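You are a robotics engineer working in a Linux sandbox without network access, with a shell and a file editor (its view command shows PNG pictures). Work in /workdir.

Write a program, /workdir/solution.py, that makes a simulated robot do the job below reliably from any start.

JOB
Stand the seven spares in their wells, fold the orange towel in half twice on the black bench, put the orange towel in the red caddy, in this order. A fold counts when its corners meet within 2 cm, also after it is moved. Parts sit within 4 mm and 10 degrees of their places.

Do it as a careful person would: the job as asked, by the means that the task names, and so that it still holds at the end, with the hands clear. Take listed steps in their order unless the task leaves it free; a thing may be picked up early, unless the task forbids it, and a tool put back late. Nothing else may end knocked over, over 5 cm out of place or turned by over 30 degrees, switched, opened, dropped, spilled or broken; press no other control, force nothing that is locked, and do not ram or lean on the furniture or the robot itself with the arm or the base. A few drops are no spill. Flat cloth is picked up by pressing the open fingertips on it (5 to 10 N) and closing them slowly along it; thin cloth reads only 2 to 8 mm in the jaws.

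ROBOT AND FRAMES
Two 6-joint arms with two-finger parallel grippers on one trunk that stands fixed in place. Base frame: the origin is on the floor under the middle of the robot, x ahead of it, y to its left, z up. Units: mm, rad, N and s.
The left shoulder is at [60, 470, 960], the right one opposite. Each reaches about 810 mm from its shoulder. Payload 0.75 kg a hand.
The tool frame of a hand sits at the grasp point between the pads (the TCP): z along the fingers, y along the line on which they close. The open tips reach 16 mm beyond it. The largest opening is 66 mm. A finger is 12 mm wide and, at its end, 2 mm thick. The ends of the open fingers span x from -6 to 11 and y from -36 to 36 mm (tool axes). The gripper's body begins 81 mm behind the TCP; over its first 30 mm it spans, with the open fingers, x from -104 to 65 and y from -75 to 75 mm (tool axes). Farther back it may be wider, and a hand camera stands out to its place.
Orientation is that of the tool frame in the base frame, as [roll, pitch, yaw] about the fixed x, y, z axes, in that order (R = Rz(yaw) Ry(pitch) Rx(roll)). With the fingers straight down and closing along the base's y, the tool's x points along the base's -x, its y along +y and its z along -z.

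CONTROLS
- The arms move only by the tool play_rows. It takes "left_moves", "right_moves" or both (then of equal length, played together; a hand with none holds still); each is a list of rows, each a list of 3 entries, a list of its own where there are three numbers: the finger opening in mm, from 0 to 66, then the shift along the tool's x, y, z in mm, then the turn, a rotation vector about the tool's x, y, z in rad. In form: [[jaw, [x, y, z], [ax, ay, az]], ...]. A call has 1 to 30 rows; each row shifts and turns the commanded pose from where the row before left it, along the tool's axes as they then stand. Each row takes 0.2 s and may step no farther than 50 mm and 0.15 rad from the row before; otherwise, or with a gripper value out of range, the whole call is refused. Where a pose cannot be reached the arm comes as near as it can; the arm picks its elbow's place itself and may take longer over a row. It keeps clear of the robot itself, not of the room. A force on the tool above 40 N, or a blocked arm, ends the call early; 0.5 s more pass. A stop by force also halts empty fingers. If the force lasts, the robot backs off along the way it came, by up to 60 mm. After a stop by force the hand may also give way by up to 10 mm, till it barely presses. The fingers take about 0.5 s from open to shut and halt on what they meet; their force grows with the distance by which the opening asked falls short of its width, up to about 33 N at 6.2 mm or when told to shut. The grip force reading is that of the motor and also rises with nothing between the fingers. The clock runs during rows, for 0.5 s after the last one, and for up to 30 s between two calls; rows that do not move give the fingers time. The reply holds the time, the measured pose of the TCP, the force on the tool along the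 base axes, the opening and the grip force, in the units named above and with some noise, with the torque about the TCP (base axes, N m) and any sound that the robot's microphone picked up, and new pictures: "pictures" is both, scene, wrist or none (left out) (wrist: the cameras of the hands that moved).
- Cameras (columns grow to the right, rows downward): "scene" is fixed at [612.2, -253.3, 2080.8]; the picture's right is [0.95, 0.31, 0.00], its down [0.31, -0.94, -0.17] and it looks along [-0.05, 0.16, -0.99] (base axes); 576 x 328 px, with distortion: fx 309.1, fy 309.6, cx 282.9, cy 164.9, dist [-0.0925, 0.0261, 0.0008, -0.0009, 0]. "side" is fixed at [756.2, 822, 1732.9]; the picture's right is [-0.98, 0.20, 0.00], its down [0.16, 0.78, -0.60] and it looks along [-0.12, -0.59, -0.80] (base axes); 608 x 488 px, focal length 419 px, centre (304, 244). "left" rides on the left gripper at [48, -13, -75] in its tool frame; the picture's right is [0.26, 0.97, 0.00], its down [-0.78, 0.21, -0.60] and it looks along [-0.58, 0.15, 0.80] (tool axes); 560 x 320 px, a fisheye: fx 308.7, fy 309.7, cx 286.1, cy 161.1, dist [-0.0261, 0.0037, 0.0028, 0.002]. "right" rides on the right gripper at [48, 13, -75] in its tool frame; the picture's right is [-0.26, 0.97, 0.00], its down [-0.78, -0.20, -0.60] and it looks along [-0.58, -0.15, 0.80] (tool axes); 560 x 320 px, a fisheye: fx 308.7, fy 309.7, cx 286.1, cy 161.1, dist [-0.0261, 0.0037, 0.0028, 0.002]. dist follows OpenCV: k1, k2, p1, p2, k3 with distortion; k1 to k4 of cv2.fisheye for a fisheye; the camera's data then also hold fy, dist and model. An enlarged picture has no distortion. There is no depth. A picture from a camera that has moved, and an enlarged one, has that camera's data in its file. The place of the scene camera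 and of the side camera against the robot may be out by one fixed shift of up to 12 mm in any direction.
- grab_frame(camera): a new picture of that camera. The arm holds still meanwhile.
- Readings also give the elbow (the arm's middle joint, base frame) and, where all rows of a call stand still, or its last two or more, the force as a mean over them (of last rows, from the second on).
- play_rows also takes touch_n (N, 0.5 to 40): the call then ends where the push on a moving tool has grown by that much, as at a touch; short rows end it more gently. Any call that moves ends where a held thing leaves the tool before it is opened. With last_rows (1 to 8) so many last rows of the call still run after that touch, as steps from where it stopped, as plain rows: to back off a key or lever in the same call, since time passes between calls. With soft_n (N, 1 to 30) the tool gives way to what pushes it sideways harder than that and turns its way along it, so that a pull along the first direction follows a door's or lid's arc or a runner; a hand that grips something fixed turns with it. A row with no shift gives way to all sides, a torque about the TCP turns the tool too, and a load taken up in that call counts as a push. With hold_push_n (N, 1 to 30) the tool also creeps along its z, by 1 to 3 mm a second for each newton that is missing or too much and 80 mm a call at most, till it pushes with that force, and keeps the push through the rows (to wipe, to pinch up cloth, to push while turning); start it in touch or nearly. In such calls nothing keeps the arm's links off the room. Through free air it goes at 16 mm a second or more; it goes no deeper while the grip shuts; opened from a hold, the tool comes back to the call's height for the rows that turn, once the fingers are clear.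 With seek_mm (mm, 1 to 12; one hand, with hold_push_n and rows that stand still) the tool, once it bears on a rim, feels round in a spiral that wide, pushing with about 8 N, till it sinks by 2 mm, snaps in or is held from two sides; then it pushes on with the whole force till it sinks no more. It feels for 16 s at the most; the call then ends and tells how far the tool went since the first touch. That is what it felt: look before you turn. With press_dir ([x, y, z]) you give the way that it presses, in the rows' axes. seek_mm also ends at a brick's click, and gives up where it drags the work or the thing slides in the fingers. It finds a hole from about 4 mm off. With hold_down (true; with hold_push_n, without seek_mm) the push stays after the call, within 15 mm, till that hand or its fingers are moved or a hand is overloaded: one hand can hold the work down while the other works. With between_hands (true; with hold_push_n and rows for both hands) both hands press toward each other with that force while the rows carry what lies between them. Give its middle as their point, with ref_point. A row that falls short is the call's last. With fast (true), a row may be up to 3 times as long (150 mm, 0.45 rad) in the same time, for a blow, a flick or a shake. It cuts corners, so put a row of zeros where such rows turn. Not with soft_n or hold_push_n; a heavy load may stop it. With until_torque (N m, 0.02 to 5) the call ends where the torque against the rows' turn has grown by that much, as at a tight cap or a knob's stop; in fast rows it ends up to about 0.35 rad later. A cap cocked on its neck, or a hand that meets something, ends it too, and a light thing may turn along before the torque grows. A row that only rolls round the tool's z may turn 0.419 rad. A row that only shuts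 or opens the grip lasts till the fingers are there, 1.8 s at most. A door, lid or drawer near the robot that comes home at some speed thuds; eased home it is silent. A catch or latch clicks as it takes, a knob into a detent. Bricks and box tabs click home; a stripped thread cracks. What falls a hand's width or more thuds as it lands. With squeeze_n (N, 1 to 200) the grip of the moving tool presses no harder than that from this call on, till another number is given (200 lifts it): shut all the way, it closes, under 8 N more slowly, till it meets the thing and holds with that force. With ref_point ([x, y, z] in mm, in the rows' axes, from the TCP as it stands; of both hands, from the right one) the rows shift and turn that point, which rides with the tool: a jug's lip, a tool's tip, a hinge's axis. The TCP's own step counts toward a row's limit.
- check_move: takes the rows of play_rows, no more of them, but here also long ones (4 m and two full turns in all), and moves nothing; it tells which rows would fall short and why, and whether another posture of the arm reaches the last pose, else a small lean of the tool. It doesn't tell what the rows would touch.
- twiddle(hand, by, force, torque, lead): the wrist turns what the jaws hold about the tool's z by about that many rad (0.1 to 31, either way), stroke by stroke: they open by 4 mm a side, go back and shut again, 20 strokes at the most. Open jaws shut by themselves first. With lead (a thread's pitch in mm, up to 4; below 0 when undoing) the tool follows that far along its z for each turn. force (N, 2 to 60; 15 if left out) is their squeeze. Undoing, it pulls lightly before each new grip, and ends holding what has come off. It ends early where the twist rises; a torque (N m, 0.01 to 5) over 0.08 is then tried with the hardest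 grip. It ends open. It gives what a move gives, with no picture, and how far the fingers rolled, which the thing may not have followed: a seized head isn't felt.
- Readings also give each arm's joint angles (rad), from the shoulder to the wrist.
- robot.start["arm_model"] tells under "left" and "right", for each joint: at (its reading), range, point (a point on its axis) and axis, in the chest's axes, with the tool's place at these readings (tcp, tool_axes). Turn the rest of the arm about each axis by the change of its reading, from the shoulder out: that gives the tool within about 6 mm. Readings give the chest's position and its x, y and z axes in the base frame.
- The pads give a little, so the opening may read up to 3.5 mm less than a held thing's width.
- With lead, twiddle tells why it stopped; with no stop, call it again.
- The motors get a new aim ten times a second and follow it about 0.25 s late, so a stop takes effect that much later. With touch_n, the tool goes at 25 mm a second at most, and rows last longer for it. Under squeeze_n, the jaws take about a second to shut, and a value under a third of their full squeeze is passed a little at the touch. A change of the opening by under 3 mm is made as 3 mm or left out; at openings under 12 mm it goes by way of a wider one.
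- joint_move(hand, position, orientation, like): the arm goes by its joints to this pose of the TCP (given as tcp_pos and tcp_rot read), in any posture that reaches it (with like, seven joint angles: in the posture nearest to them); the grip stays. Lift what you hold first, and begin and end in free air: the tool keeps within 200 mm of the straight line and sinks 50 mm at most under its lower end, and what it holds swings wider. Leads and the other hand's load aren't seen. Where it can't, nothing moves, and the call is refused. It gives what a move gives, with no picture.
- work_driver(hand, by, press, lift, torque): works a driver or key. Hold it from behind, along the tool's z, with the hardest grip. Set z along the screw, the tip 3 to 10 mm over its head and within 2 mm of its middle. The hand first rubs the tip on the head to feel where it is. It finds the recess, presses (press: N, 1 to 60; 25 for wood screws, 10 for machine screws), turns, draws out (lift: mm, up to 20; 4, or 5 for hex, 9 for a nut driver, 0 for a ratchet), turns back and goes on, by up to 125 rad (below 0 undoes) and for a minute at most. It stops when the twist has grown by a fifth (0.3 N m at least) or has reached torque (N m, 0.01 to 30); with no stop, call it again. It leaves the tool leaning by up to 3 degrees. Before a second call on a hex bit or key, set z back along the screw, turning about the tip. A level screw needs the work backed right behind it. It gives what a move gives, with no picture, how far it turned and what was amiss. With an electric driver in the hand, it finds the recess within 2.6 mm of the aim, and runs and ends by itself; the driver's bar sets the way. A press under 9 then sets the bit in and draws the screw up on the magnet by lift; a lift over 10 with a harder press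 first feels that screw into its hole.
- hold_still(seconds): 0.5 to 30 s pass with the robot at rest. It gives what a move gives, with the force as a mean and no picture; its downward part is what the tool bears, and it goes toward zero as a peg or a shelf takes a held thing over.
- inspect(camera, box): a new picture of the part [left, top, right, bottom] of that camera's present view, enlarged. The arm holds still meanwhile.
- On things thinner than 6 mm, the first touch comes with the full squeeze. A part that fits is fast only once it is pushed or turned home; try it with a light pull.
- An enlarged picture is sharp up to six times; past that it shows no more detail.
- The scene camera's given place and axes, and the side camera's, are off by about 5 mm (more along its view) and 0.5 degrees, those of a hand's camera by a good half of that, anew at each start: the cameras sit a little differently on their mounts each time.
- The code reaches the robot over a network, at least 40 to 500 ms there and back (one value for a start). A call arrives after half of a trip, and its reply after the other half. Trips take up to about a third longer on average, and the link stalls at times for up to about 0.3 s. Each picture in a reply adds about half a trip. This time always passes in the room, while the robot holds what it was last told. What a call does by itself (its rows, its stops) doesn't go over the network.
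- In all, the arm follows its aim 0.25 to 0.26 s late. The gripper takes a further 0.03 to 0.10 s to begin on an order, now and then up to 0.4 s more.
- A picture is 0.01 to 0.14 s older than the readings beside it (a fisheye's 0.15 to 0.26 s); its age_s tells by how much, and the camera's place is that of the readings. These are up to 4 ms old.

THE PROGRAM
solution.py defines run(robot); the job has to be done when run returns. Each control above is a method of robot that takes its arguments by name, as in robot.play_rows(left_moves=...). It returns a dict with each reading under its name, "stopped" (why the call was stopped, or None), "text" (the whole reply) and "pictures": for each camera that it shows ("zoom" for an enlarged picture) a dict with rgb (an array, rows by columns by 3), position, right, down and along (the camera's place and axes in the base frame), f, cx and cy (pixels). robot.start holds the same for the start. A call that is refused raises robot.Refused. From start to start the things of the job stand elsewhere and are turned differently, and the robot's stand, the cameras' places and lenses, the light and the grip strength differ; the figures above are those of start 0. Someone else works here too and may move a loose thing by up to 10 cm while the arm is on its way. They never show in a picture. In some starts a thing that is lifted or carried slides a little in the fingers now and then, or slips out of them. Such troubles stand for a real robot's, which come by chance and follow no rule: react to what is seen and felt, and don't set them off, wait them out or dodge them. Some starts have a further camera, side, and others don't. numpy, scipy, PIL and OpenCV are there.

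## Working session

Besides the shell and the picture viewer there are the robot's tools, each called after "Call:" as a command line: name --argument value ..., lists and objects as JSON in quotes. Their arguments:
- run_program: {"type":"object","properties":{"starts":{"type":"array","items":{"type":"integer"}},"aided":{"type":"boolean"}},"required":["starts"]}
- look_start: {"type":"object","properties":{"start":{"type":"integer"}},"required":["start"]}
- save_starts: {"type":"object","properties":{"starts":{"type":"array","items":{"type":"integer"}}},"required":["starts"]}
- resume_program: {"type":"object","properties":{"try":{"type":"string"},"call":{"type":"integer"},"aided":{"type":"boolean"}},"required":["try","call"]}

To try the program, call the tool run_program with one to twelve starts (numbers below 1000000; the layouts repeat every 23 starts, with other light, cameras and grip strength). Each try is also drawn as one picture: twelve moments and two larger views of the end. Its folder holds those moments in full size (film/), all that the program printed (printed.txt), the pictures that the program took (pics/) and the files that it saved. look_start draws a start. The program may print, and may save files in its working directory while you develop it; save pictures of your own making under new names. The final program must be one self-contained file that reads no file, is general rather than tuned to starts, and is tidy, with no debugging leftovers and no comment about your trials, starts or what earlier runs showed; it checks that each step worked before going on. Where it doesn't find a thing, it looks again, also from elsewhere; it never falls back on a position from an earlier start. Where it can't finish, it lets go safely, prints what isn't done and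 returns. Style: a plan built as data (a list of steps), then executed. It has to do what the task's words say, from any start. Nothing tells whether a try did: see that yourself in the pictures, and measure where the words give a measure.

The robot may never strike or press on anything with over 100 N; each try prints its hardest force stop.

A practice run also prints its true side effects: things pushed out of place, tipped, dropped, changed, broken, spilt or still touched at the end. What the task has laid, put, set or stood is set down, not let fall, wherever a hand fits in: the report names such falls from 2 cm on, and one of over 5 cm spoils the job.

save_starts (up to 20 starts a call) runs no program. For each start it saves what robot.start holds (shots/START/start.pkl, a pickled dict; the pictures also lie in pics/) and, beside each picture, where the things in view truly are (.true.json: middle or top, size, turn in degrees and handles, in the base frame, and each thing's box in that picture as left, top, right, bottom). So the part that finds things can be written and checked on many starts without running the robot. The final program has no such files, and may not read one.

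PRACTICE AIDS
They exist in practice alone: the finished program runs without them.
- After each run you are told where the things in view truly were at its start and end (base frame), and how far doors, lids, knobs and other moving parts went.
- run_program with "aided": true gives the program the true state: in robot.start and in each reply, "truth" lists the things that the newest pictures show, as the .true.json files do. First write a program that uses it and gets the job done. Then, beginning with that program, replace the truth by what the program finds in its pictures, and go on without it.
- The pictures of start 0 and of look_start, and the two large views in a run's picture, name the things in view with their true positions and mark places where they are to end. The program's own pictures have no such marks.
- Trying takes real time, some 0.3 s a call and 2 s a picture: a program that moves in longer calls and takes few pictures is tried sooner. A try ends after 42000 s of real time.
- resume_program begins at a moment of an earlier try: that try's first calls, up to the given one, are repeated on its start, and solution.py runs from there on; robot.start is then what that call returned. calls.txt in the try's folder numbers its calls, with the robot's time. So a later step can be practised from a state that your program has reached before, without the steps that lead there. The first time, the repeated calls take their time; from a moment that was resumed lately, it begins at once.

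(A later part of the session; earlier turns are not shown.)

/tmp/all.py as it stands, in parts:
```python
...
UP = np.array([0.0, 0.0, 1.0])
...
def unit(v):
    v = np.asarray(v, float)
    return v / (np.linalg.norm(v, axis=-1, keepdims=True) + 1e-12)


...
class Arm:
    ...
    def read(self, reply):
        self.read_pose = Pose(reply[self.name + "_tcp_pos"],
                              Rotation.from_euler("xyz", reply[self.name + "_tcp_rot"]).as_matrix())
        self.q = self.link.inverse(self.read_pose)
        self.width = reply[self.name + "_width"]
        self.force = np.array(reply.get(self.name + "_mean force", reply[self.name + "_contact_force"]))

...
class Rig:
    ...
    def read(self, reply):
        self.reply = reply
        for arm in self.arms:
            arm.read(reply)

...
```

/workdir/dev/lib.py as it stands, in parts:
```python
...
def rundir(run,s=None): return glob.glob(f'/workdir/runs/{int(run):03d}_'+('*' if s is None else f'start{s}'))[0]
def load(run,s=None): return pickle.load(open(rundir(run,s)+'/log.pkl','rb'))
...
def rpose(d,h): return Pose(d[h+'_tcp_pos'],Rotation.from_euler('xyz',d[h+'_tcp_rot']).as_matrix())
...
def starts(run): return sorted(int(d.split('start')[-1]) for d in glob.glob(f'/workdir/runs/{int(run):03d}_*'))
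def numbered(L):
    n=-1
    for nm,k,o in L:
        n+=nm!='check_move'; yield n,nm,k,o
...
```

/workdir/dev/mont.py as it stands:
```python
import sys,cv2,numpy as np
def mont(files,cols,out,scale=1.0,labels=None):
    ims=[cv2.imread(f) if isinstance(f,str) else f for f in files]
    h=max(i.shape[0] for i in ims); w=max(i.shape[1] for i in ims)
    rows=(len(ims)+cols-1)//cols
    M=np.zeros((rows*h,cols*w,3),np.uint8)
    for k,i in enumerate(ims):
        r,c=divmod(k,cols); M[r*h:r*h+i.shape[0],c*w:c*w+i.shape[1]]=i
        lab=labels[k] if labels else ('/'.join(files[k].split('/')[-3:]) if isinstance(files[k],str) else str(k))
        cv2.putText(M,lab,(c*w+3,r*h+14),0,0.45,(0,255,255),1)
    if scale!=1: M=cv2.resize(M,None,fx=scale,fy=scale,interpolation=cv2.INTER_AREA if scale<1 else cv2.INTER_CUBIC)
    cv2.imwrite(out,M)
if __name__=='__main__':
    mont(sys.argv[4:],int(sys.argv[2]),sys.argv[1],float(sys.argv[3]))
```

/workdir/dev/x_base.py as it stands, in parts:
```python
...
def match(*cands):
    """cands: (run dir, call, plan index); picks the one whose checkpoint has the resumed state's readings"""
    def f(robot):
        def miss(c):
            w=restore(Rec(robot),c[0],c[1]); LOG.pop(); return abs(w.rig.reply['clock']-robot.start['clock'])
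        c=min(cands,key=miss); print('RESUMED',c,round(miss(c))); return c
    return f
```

View /workdir/view/a.png

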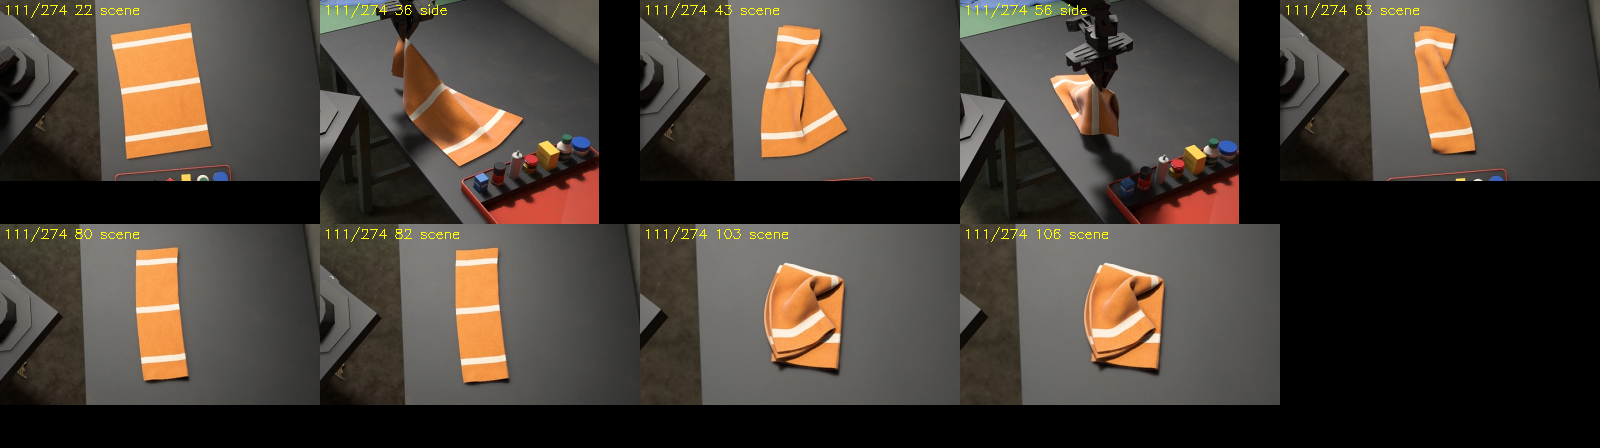

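```bash
cd /workdir/dev && cat > t98.py <<'E'
from lib import *
import re
def pitches(run,s):
    d=rundir(run,s); N=open(d+'/notes.txt').read(); L=load(run,s); base=int(re.match(r'\[(\d+)',N)[1]) if 'STEP' in N.split('\n')[0] else 373
    C={n:o for n,nm,k,o in numbered(L) if nm=='play_rows'}; K={n:k for n,nm,k,o in numbered(L) if nm=='play_rows'}; out=[]
    for m in re.finditer(r'\[(\d+)\] (clamped|laid \d)',N):
        n=int(m[1])-base; h=[k[:-6] for k in K[n] if k.endswith('_moves')][0]; R=rpose(C[n],h).R
        f=unit(np.cross(R[:,1],UP)); out.append('%s %.2f'%(m[2][:4],math.asin(R[:,2]@f)))
    print(run,s,out)
for r in(108,109,111): pitches(r,274)
for s in starts(93): pitches(93,s)
E
python3 t98.py
```

```text
108 274 ['clam 0.04', 'laid 0.02']
109 274 ['clam -0.01', 'laid 0.01']
111 274 ['clam -0.01', 'clam 0.47', 'laid 0.01']Traceback (most recent call last):
  File "/workdir/dev/t98.py", line 11, in <module>
    for s in starts(93): pitches(93,s)
                         ~~~~~~~^^^^^^
  File "/workdir/dev/t98.py", line 4, in pitches
    d=rundir(run,s); N=open(d+'/notes.txt').read(); L=load(run,s); base=int(re.match(r'\[(\d+)',N)[1]) if 'STEP' in N.split('\n')[0] else 373
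                                                      ~~~~^^^^^^^
  File "/workdir/dev/lib.py", line 11, in load
    def load(run,s=None): return pickle.load(open(rundir(run,s)+'/log.pkl','rb'))
                                             ~~~~^^^^^^^^^^^^^^^^^^^^^^^^^^^^^^^
FileNotFoundError: [Errno 2] No such file or directory: '/workdir/runs/093_start278/log.pkl'
```

```bash
cd /workdir && ls && ls src dev | head -120 && wc -l src/*.py solution.py dev/final_v3.py && cat mk.sh v.sh
```

```text
__pycache__
dev
f.sh
g.sh
m.sh
mk.sh
n.sh
pics
runs
shots
solution.py
src
start0
v.sh
view
dev:
cal.pkl
cal2.pkl
cal3.pkl
counter
dry.py
e.py
e70.py
e71.py
e72.py
ed.py
ev.sh
f1.pkl
fin.py
final.py
final_v1.py
final_v2.py
final_v3.py
fits.py
h1.py
h2.py
h3.py
h4.py
h5.py
h6.py
h7.py
heldfits.pkl
kin0.py
lib.py
lint.py
lyingset.pkl
mont.py
pp.py
pq.py
raw.py
replay.py
rp.py
sh2.py
sh3.py
show.py
sm.py
src_v3
src_v4
sum.py
t.py
t1.py
t10.py
t11.py
t12.py
t13.py
t14.py
t15.py
t16.py
t2.py
t20.py
t21.py
t22.py
t23.py
t24.py
t25.py
t26.py
t27.py
t28.py
t29.py
t3.py
t30.py
t31.py
t32.py
t33.py
t34.py
t35.py
t36.py
t37.py
t38.py
t39.py
t4.py
t40.py
t41.py
t42.py
t43.py
t5.py
t50.py
t51.py
t52.py
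t53.py
t54.py
t55.py
t56.py
t57.py
t58.py
t59.py
t6.py
t60.py
t61.py
t62.py
t63.py
t64.py
t65.py
t66.py
t67.py
t68.py
t7.py
t70.py
t71.py
t72.py
t73.py
t74.py
t75.py
t76.py
t77.py
t78.py
t79.py
t7b.py
t8.py
t80.py
t81.py
t82.py
t83.py
t84.py
t85.py
    19 src/00_head.py
   169 src/10_geometry.py
   147 src/20_edges.py
   103 src/30_caddy.py
   148 src/35_spares.py
   156 src/37_spotting.py
   175 src/38_cloth.py
    43 src/40_fingers.py
    62 src/50_kinematics.py
   127 src/60_survey.py
   312 src/70_rig.py
   152 src/80_scene.py
   167 src/82_stock.py
   146 src/84_hops.py
   324 src/86_handling.py
   195 src/88_cloth_handling.py
   265 src/90_towel.py
    62 src/95_plan.py
  2915 solution.py
  2676 dev/final_v3.py
  8363 total
#!/bin/bash
cd /workdir; cat src/*.py > /tmp/all.py; python3 dev/lint.py /tmp/all.py || { echo "def run(robot): pass" > solution.py; exit 1; }
cat src/*.py dev/x_base.py dev/$1 > solution.py; echo "$2" >> solution.py; python3 -m py_compile solution.py
#!/bin/bash
cd /workdir; d=$(ls -d runs/* | sort | tail -1); n=$(basename $d | cut -d_ -f1); s=${d##*start}
python3 dev/sh3.py $n:$s:${2:-0}:999 show ${3:-320}; grep -E "${1:-.}" $d/notes.txt | cut -c1-180
```

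```bash
cd /workdir && cp dev/final_v3.py solution.py && cat src/88_cloth_handling.py src/90_towel.py
```

```text
# ---------------------------------------------------------------- handling cloth

TIP = FINGER_SECTIONS[0, 0]
LEAST_CLOTH = 1.2  # the opening under which the jaws hold no cloth
PINCH_FROM_END, PINCH_JAW, PINCH_PUSH, SLIDE_PUSH = 27.0, 50.0, 9.0, 4.0
SCOOP_ROLL, CLAMP_ROLL, CARRY_ROLL = 0.95, 0.8, 0.1
GRIP_DEPTH, GRIP_INSET = 30.0, 38.0  # how far from a folded towel's end and from its open side the fingertips clamp it


def tips_at(point, facing, roll=0.0, pitch=0.0, aside=0.0):
    """The tool pose with the fingertips at a point, swung to the left of facing by roll and along it by pitch."""
    R = turn(facing * roll) @ hand_axes(heading(facing), facing * pitch)
    return Pose(point - R @ [0, aside, TIP] + UP * 5 * abs(math.sin(pitch)), R)


def first_in_reach(arm, routes):
    """The first of these lists of poses that the arm takes with ease, or else the easiest."""
    routes = list(routes)
    eases = [min(arm.ease(*route), 0.05) for route in routes]
    note("reach", arm.name, int(np.argmax(eases)), max(eases)) if max(eases) < 0.05 else None
    if max(eases) < -0.05:
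        raise Mishap(f"the towel is out of the {arm.name} arm's reach")
    return routes[int(np.argmax(eases))]


def rolled(arm, point, facing, roll):
    """The pose with the fingertips at a point that comes as near to this roll as the arm allows."""
    changes = sorted(np.arange(-1, 1, 0.04), key=abs)
    return first_in_reach(arm, ([tips_at(point, facing, roll + change)] for change in changes))[0]


def end_borders(corners, inward, depth=100):
    """The two sides at an end of the towel and that end itself, each as a line with the cloth to its left."""
    (near, far), across = corners, unit(corners[1] - corners[0])
    lines = [(near + depth * inward, near + 8 * inward), (far + 8 * inward, far + depth * inward),
             (near + 8 * across, far - 8 * across)]
    return [line[::int(np.sign(np.cross(across, inward)[2]))] for line in lines]


def find_end(view, corners, inward, thickness, reach):
    """An end of the towel in a picture: its near and its far corner, given about where they are."""
    edges = [cloth_side(view, *line, thickness, reach) for line in end_borders(corners, inward)]
    if None in edges:
        raise Mishap("the towel isn't where it was seen")
    found = np.array([crossing(edge, edges[2]) for edge in edges[:2]])
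    tag(what="end", corners=found)
    note("end", view.source[0], found[:, :2].ravel(), (found - corners)[:, :2].ravel())
    return found


def end_viewpoint(work, arm, corners, inward):
    """The pose from which the hand's camera sees an end of the towel best: unhidden, from close by and not from one side."""
    lens, middle, things, boxes = work.rig.lens(arm), corners.mean(axis=0), obstacles(work), hand_boxes(arm.jaw)
    lens.hidden = finger_shade(lens, arm.mount, arm.jaw, 6)
    border = np.array([np.linspace(*line, 8) for line in end_borders(corners, inward)])

    def merit(pose):
        lens.pose = pose * arm.mount
        away = lens.pose.p - middle
        if arm.ease(pose) < -0.05 or abs(arm.polar(pose)[5]) > 2.2 or clearance(work, arm, pose, boxes, things) < 24:
            return -np.inf
        gaps = np.arccos(np.max(unit(border - lens.pose.p) @ unit(things - lens.pose.p).T, axis=2)) * length(away)
        seen = np.mean(in_sight(lens, lens.pixels(border), 20) & (gaps > 7), axis=1)
        return (min(arm.ease(pose), 0.05) * 10 + 2 * min(seen.min(), 0.75) + 0.3 * seen.mean() - length(away) / 800
                - 0.5 * abs(np.cross(inward, away)[2]) / away[2] + work.dither(0.04))

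    return max((aimed(arm, middle + height * UP - back * way, middle + ahead * way)
                for way in map(level, heading(inward) + np.arange(20) * math.pi / 10)
                for height in (240, 300) for back in range(20, 300, 50) for ahead in (0, 60, 120)), key=merit)


def sight_end(work, arm, corners, inward, thickness):
    """Looks with the hand's camera where exactly an end of the towel is."""
    rig, arm.jaw = work.rig, OPEN
    rig.park(*[other for other in rig.arms if other is not arm])
    rig.swing(arm, end_viewpoint(work, arm, corners, inward), rest=2)
    return find_end(rig.look(arm), corners, inward, thickness, 16)


def free_pitches(work, point, facing):
    """The pitches at which a hand can press on the cloth at this point and stay clear of the spares."""
    things, boxes = obstacles(work), hand_boxes(OPEN)
    return [0.0, *itertools.takewhile(lambda pitch: box_gap(boxes, tips_at(point, facing, 0, pitch).inverse()(things)) > 0,
                                      np.arange(0.05, 1, 0.05))]


def press_cloth(rig, goals, jaw, push):
    """Presses the fingertips on the cloth at these poses, coming from just above them."""
    for arm in goals:
        arm.jaw = jaw
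    above = {arm: goal.shifted(UP * 18) for arm, goal in goals.items()}
    rig.lines({arm: [pose] for arm, pose in above.items()}, rest=2)
    rig.settle(above, 1.5, 2)
    rig.lines({arm: [arm.goal.shifted(-UP * 16)] for arm in goals}, 40.0, touching=True)
    rig.play({arm: [None] * 8 for arm in goals}, hold_push_n=push, squeeze_n=200)
    note("pressed", [(goal.inverse() * arm.pose).p for arm, goal in goals.items()])


def slide_cloth(work, strokes):
    """Slides the flat cloth under the fingertips; each arm's stroke is a point and a shift."""
    rig = work.rig
    routes = {arm: first_in_reach(arm, ([tips_at(point + part * shift, arm.outward(point), 0, pitch) for part in (0, 1)]
                                        for pitch in free_pitches(work, point, arm.outward(point))))
              for arm, (point, shift) in strokes.items()}
    rig.follow({arm: arm.swing_to(arm.raised(route[0], 150)) for arm, route in routes.items()})
    press_cloth(rig, {arm: route[0] for arm, route in routes.items()}, 16.0, SLIDE_PUSH)
    rig.lines({arm: [arm.goal.shifted(route[1].p - route[0].p)] for arm, route in routes.items()}, 40.0, rest=2, touching=True,
              hold_push_n=SLIDE_PUSH)
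    note("slid", [(route[1].p - route[0].p, arm.pose.p - route[1].p) for arm, route in routes.items()])
    rig.lines({arm: [arm.pose.shifted(UP * 20), arm.raised(arm.pose, 150)] for arm in routes})


def pinch(work, goals):
    """Presses the open fingertips on the flat cloth at these poses and closes them slowly along it, till each hand holds it."""
    rig, arms = work.rig, list(goals)
    rig.follow({arm: arm.swing_to(arm.raised(goals[arm], 150)) for arm in arms})
    for jaw in (PINCH_JAW, PINCH_JAW + 8, OPEN):
        press_cloth(rig, {arm: goals[arm] for arm in arms}, jaw, PINCH_PUSH)
        jaws = [*np.arange(jaw, 0, -4), 0, 0, 0]
        rig.play({arm: [None] * len(jaws) for arm in arms}, jaws, hold_push_n=PINCH_PUSH)
        rig.grip(arms, 0.0)
        note("pinched", [((goals[arm].inverse() * arm.pose).p, arm.width) for arm in arms])
        rig.lines({arm: [goals[arm].shifted(UP * 20)] for arm in arms}, 50.0, rest=2)
        arms = [arm for arm in arms if arm.width < LEAST_CLOTH]
        if not arms:
            break
    check_cloth(*goals)


def imbalance(work, arm, across, inward):
    """Looks how much more of the towel lies beyond the pinching fingers than before them."""
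    view, tips = work.rig.look(arm), at_height(arm.pose(TIP * UP), work.bench)
    corners = tips - PINCH_FROM_END * inward + np.outer([-108, 108], across)
    sides = [cloth_side(view, *line, CLOTH, 30) for line in end_borders(corners, inward, 55)[:2]]
    if None in sides:
        raise Mishap("the towel's sides aren't where they should be")
    note("sides", [(np.mean(side, axis=0) - tips) @ across for side in sides])
    return 2 * (np.mean(sides, axis=(0, 1)) - tips) @ across


def check_cloth(*arms):
    for arm in arms:
        if arm.width < LEAST_CLOTH:
            raise Mishap(f"the {arm.name} hand has no hold of the towel")
        arm.least_width = LEAST_CLOTH


def scoop(work, arm, near, far, inward, inset=GRIP_INSET):
    """Slips a finger under the rounded fold at an end of the towel, slides it along that end and clamps all layers.

    Returns the way from the near corner to the fingertips.
    """
    rig, facing, arm.jaw = work.rig, work.towel.across, OPEN
    side, grip = np.sign(np.cross(facing, inward)[2]), near + inset * unit(far - near)
    stops = [far - 7 * facing + depth * inward + height * UP for depth, height in ((-15, 150), (-15, 14), (-15, 3), (18, 0))]
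    stops.append(grip + (GRIP_DEPTH - 4) * inward)
    high, low, down, entered, under, clamp = first_in_reach(arm, (
        [tips_at(stop, facing, side * SCOOP_ROLL, pitch, -side * (OPEN / 2 + 1)) for stop in stops]
        + [tips_at(grip + GRIP_DEPTH * inward + 12 * UP, facing, side * CLAMP_ROLL, pitch, -side * 3)]
        for pitch in sorted(np.arange(-0.48, 0.5, 0.04), key=abs)))
    rig.swing(arm, high)
    rig.line(arm, low)
    rig.line(arm, arm.goal.nudged(down.minus(arm.pose)), 40.0, touching=True)
    rig.press(arm, 2, 6)
    note("scoop down", arm.pose.p - down.p)
    rig.line(arm, arm.goal.shifted(at_height(entered.p - arm.pose.p, 0)), 50.0, touching=True, **arm.bearing_down(2))
    note("entered", arm.pose.p - entered.p)
    rig.lines({arm: [under.shifted(UP * 3 - 14 * facing - 12 * inward), under.shifted(UP * 3)]}, 60.0, touching=True)
    note("scoop in", arm.pose.p - under.p)
    border = cloth_side(rig.look(arm), *(near + 34 * inward, near + 6 * inward)[::int(side)], 2 * CLOTH, 14)
    dragged = min((border[1] - near) @ facing, 3) if border else 0
    note("dragged", dragged)
    start, parts = arm.goal, np.minimum(np.arange(1, 11) / 8, 1)
    rig.play({arm: [arm.command(start.toward(clamp, min(1.1 * part, 1))) for part in parts]}, list(OPEN * (1 - parts)),
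             squeeze_n=200)
    note("clamped", arm.pose.p - clamp.p, arm.width)
    peek(work, arm)
    check_cloth(arm)
    return at_height(arm.pose(TIP * UP) - near - dragged * facing, 0)


def poke(work, arm, point, facing, start, end):
    """Moves the shut fingertips from start to end and back; each is a distance ahead of a point and a height over it."""
    rig, arm.jaw = work.rig, 0.0
    high, first, last = first_in_reach(arm, (
        [tips_at(point + ahead * facing + height * UP, facing, 0, pitch) for ahead, height in ((start[0], 130), start, end)]
        for pitch in np.arange(0.1, 0.8, 0.04)))
    rig.swing(arm, high)
    rig.line(arm, first, 80.0)
    rig.line(arm, arm.goal.nudged(last.minus(arm.pose)), 25.0, rest=2, touching=True)
    note("squared", end, arm.pose.p - last.p)
    peek(work, arm)
    rig.lines({arm: [first, high]})


# ---------------------------------------------------------------- folding and stowing the towel

OPEN_TOWEL, HALF_TOWEL, QUARTER_TOWEL = (400.0, 260.0), (395.0, 124.0), (200.0, 129.0)
# How a pinch is laid down: its way from the robot and toward the other end, its height, and its part of the hand's roll.
LAY_BOTH_ENDS = ((-175, 0, 155, 0), (-90, 0, 70, 0.5), (-22, 0, 14, 1), (0, 0, 8, 1))
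LAY_FIRST_END = ((-75, 30, 150, 0), (-5, 20, 80, 0.5), (60, 15, 14, 1), (80, 15, 8, 1))
LAY_SECOND_END = ((-120, 20, 170, 0), (-40, -25, 80, 0.5), (20, -45, 14, 1), (80, -60, 8, 1), (100, -110, 8, 1))
PULL = ((10, 0, 70, 0.7), (65, 5, 70, 0.7), (80, 45, 12, 0.8), (130, 45, 25, 0.6), (130, 45, 130, 0.2))


def lies_as(towel, size, leeway=1.0):
    """Whether the towel's outline is a neat rectangle of about this length and width."""
    return max(abs(towel.length - size[0]) / 22, *np.abs(towel.widths - size[1]) / 20, towel.misfit / 1500) < leeway


def folding_place(work):
    """Where on the bench the middle of the first fold is to lie: between the arms and clear of the caddy."""
    top, between = work.top, np.mean([arm.link.shoulder for arm in work.arms], axis=0)
    place = at_height(between + 400 * top.across, work.bench)
    place += top.across * max((top.corners[0] - place) @ top.across + 180, 0)
    return place + top.along * max(between[1] + 10 - place[1], np.max((caddy_corners(work.caddy) - place) @ top.along) + 245)


def towel_ends(work):
    """For each end of the towel, the arm that works there, its near and its far corner, and the way inward from there."""
    towel = work.towel
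    return [(work.arms[0], towel.corners[[3, 2]], -towel.along), (work.arms[-1], towel.corners[:2], towel.along)]


def fanned_end(work):
    """Like towel_ends, the right end, which still lies open while the left one is halved."""
    spots = work.towel.spots
    corners = np.array([spots[np.argmax(spots @ (side * work.top.across - work.top.along))] for side in (-1.5, 1.5)])
    return work.arms[0], corners, np.cross(UP, unit(corners[1] - corners[0]))


def needed_pull(work):
    """How far the open towel has to come toward the robot for its middle line to be within easy reach."""
    def ease(pull):
        holds = [(arm, corners.mean(axis=0) + PINCH_FROM_END * inward - pull * work.towel.across + CLOTH * UP, inward)
                 for arm, corners, inward in towel_ends(work)]
        return min(max(arm.ease(tips_at(hold, inward, 0, pitch)) for pitch in free_pitches(work, hold, inward))
                   for arm, hold, inward in holds)

    pulls = np.arange(0, max(work.top.depth(work.towel.corners).min() - 20, 1), 10)
    return max(pulls, key=lambda pull: min(ease(pull), 0.15)) if ease(0) < 0.02 else 0


def smooth_ends(work, ends, pull=0):
    """Draws the wrinkles out of open ends of the towel: by its near edge if the bench has room, else by its far one."""
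    by_far_edge = not pull and min(work.top.depth(corners[1]) for _, corners, _ in ends) < OPEN_TOWEL[1] + 15
    strokes = []
    for arm, corners, inward in ends:
        way = unit(corners[1] - corners[0]) * (1 if by_far_edge else -1)
        hidden = max(OPEN_TOWEL[1] - length(corners[1] - corners[0]), 0)
        strokes.append((arm, (corners[int(by_far_edge)] - 22 * way + 40 * inward + CLOTH * UP, (hidden + pull + 18) * way)))
    note("spread", pull, by_far_edge)
    for first in range(0, len(strokes), len(work.arms)):
        slide_cloth(work, dict(strokes[first:first + len(work.arms)]))
    find_towel(work)


def check_halves(work, ends):
    """Looks whether each hand has pinched the towel's middle line, and notes how to aim the next time if not."""
    errors = {arm.name: imbalance(work, arm, unit(far - near), inward) for arm, (near, far), inward in ends}
    note("imbalance", *errors.values())
    work.pinch_trim.update({hand: np.clip(error / 4, -3, 3) for hand, error in errors.items()})
    if max(map(abs, errors.values())) > 11 + work.attempt:
        raise Mishap("the fingers hold the towel off its middle")


def halve_ends(work, ends):
    """Lifts ends of the towel by their middles, so that the halves hang together, and lays them down away from the robot."""
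    rig, across, routes = work.rig, work.top.across, {}
    holds = [sight_end(work, *end, CLOTH).mean(axis=0) + PINCH_FROM_END * end[2] for end in ends]
    for (arm, _, inward), hold in zip(ends, holds):
        sign = np.sign(inward @ work.top.along)
        facing = sign * work.top.along
        if len(ends) > 1:
            place, slack, stops = folding_place(work) - facing * (length(holds[0] - holds[1]) / 2 + 5), 3, LAY_BOTH_ENDS
        else:
            place, slack, stops = hold, 40, LAY_SECOND_END if work.halved_ends else LAY_FIRST_END
        stops = [*stops, np.add(stops[-1], (25, 0, 17, 0)), np.add(stops[-1], (0, 0, 142, -1))]
        routes[arm] = first_in_reach(arm, (
            [tips_at(hold + rise, inward, 0, pitch) for rise in (CLOTH * UP, 170 * UP - 25 * across - 3 * inward if slack < 5 else 150 * UP + slack * inward)]
            + [tips_at(place + ahead * across + back * facing + height * UP, facing, sign * min(roll * part, roll), pitch)
               for ahead, back, height, part in stops]
            for pitch in free_pitches(work, hold + CLOTH * UP, inward) for roll in np.arange(0.6, -0.41, -0.1)))
    pinch(work, {arm: route[0].shifted(work.pinch_trim[arm.name] * across) for arm, route in routes.items()})
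    check_halves(work, ends)
    rig.lines({arm: route[1:2] for arm, route in routes.items()})
    rig.lines({arm: route[2:3] for arm, route in routes.items()})
    show(work, work.towel.middle, 300)
    rig.lines({arm: route[3:-2] for arm, route in routes.items()}, touching=True)
    note("laid", arm.pose, routes[arm][-3])
    rig.grip(list(routes), 20.0)
    rig.lines({arm: route[-2:] for arm, route in routes.items()})
    find_towel(work)


def draw_straight(work):
    """Takes the halved towel by the fold at its left end and pulls the kinks out of it."""
    rig, arm, towel = work.rig, work.arms[0], work.towel
    near, far = sight_end(work, arm, towel.corners[[3, 2]], -towel.along, 2 * CLOTH)
    grip = near + scoop(work, arm, near, far, -towel.along, length(far - near) - 28)
    route = [rolled(arm, grip + out * towel.along + ahead * towel.across + height * UP, towel.across, -roll)
             for out, ahead, height, roll in PULL]
    rig.lines({arm: route[:3]}, 70.0, touching=True)
    rig.grip([arm], 30.0)
    rig.lines({arm: route[3:]}, 70.0)
    find_towel(work)


def fold_along(work):
    """Smooths the towel and halves it: both ends at once, or one after the other where only one hand reaches it."""
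    view, alone = find_towel(work), len(work.arms) < 2
    if lies_as(work.towel, HALF_TOWEL):
        return
    if work.halved_ends == 0:
        if abs(work.towel.length - OPEN_TOWEL[0]) > 30 or work.towel.widths.min() < 170:
            raise Unfinished("the towel doesn't lie open")
        ends = [(arm, find_end(view, corners, inward, CLOTH, 30), inward) for arm, corners, inward in towel_ends(work)]
        smooth_ends(work, ends, needed_pull(work))
        if not lies_as(work.towel, OPEN_TOWEL, 1 + work.attempt / 3):
            raise Mishap("the towel doesn't lie flat")
        halve_ends(work, towel_ends(work)[:len(work.arms)])
        work.halved_ends = int(alone)
    elif work.halved_ends == 1:
        smooth_ends(work, [fanned_end(work)])
    if work.halved_ends == 1:
        halve_ends(work, [fanned_end(work)])
        work.halved_ends = 2
    if alone:
        draw_straight(work)
    if not lies_as(work.towel, HALF_TOWEL):
        raise Mishap("the towel's long edges don't meet")


def fold_across(work):
    """Takes the halved towel by its left end, draws it straight and lays that end on the other."""
    rig, arm, view = work.rig, work.arms[0], find_towel(work)
    towel, along, across = work.towel, work.towel.along, work.towel.across
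    if lies_as(towel, QUARTER_TOWEL):
        return
    if not lies_as(towel, HALF_TOWEL):
        raise Unfinished("the towel doesn't lie in half")
    work.hem = np.ptp(border_and_stripe(view, towel.corners[3], -along, across, 2 * CLOTH))
    near, far = sight_end(work, arm, towel.corners[[3, 2]], -along, 2 * CLOTH)
    grip = scoop(work, arm, near, far, -along)
    depth, inset = -grip @ along, grip @ across + 2
    room = np.max((caddy_corners(work.caddy) - towel.corners[0]) @ along) + 210
    drag = along * max(room, (20 - towel.corners[0, 1]) * (len(work.arms) > 1), 30)
    rig.line(arm, rolled(arm, near + grip + drag + 22 * across + 20 * UP, across, -0.7), 90.0)
    peek(work, arm, 300)
    corners = towel.corners[:2] + drag
    near, far = find_end(rig.zoom(np.vstack([corners, corners + 90 * along]), margin=50), corners, along, 2 * CLOTH, 40)
    work.lower_end, end = near, near + inset * across
    route = first_in_reach(arm, (
        [tips_at(end + back * along + height * UP, across, roll, pitch) for back, height, roll in (
            (290, 100, -0.3), (200, 175, 0.1), (110, 105, 0.25), (depth + 20, 42, lean), (depth + 3, 20, 0),
            (-25, 36, 0), (0, 140, 0))]
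        for pitch in np.arange(0, 0.6, 0.04) for lean in (0.6, 0.5, 0.4, 0.3, 0.2)))
    rig.lines({arm: route[:3]})
    rig.lines({arm: route[3:5]}, 60.0, touching=True)
    note("laid", depth, inset, arm.pose.p - route[4].p, arm.width)
    peek(work, arm, 100)
    rig.grip([arm], 36.0)
    rig.line(arm, route[5], 40.0)
    rig.line(arm, route[6])
    find_towel(work)
    if not lies_as(work.towel, QUARTER_TOWEL):
        raise Mishap("the towel's ends don't meet")


def in_caddy(work):
    """Whether all of the towel lies in the caddy's compartment."""
    corners = work.caddy.inverse()(work.towel.corners)[:, :2]
    return bool(np.all((corners > -CADDY_HALF - 4) & (corners < [CADDY_HALF[0] + 4, RACK_EDGE + 4])))


def open_corner(work):
    """The corner of the folded towel's outline at which its four corners meet, and the ways along and across from there."""
    towel = work.towel
    pointing = work.caddy.R @ [-1, 1, 0] if in_caddy(work) else -towel.along - towel.across
    corner = towel.corners[np.argmax(towel.corners @ pointing)] + UP * CADDY_FLOOR * in_caddy(work)
    return corner, *(axis * np.sign(axis @ (towel.middle - corner)) for axis in (towel.along, towel.across))


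def stagger(work):
    """Looks by how much layers stand out beyond others at the folded towel's open end."""
    view = find_towel(work)
    corner, inward, aside = open_corner(work)
    border, stripe = border_and_stripe(view, corner, inward, aside, 4 * CLOTH)
    lower = border if in_caddy(work) else (work.lower_end - corner) @ inward
    note("stagger", stripe - work.hem - border, lower - border)
    return max(stripe - work.hem, lower) - border


def pat_corner(work):
    """Pats down the layers that a push has raised at the folded towel's open corner."""
    corner, inward, aside = open_corner(work)
    poke(work, rack_arm(work), corner + 14 * aside, inward, (14, 60), (14, 20))
    note("patted", stagger(work))


def square_corners(work, *allowances):
    """Pushes in layers that stand out at the folded towel's open end: once, and deeper, for each allowance that they pass."""
    arm, excess, pushes = rack_arm(work), stagger(work), 0
    while pushes < len(allowances) and excess > allowances[pushes]:
        corner, inward, aside = open_corner(work)
        corner = sight_end(work, arm, np.array([corner, corner + aside * work.towel.widths.mean()]), inward, 4 * CLOTH)[0]
        poke(work, arm, corner + 16 * aside, inward, (-20, 5), (min(excess - 1, 13) + 8 * min(pushes, 1), 5))
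        excess, pushes = stagger(work), pushes + 1
    if excess > 19:
        raise Mishap("the towel's corners don't meet")
    if pushes and in_caddy(work):
        pat_corner(work)


def stowing_route(work, arm):
    """Poses that bring the hanging towel over the caddy, lay it down toward the robot and draw the fingers off it."""
    ahead, facing, end = work.caddy.R[:, 0], -work.caddy.R[:, 1], work.caddy([-75, 20 - GRIP_INSET, CADDY_FLOOR])
    return [rolled(arm, end + x * ahead + height * UP, facing, roll) for x, height, roll in (
        (110, 305, CARRY_ROLL), (190, 200, CARRY_ROLL), (205, 160, 0.2), (140, 90, 0.5), (50, 25, 0.6), (0, 14, 0.6),
        (-48, 30, 0.1), (-48, 130, 0))]


def stow_towel(work):
    """Takes the folded towel by its open end, carries it over the spares and lays it in the caddy the same way up."""
    rig, arm = work.rig, rack_arm(work)
    check_caddy(work)
    find_towel(work)
    towel, along, across = work.towel, work.towel.along, work.towel.across
    if not lies_as(towel, QUARTER_TOWEL):
        raise Unfinished("the towel isn't folded")
    if in_caddy(work):
        return
    route = stowing_route(work, arm)
    near, far = sight_end(work, arm, towel.corners[:2], along, 4 * CLOTH)
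    grip = near + scoop(work, arm, near, far, along)
    rig.lines({arm: [rolled(arm, grip + ahead * along + height * UP, across, roll) for ahead, height, roll in
                     ((10, 30, 0.7), (80, 150, CARRY_ROLL), (80, 215, CARRY_ROLL))]}, 70.0)
    rig.follow({arm: arm.swing_to(rolled(arm, grip - 40 * along + 310 * UP, across, CARRY_ROLL), route[0])}, 110.0)
    peek(work, arm, 200)
    rig.lines({arm: route[1:4]}, 70.0)
    rig.lines({arm: route[4:6]}, 70.0, touching=True)
    peek(work, arm, 170)
    rig.grip([arm], 44.0)
    peek(work, arm, 170)
    rig.line(arm, route[6], 50.0)
    rig.line(arm, route[7])
    find_towel(work)
    if not (in_caddy(work) and lies_as(work.towel, QUARTER_TOWEL)):
        raise Mishap("the towel doesn't lie folded in the caddy")


def lower_towel(work, arms):
    """Brings the hands that hold the towel down to the caddy's floor, if they are over it, or else to the free bench."""
    middle = np.mean([arm.pose.p for arm in arms], axis=0)
    drop = middle[2] - work.bench - 50
    aside = at_height(folding_place(work) - middle, 0) * (work.caddy.inverse()(middle)[1] > RACK_EDGE - 40)
    if drop > 20:
        work.rig.lines({arm: [arm.goal.shifted(aside), arm.goal.shifted(aside - UP * drop)] for arm in arms}, touching=True)
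```

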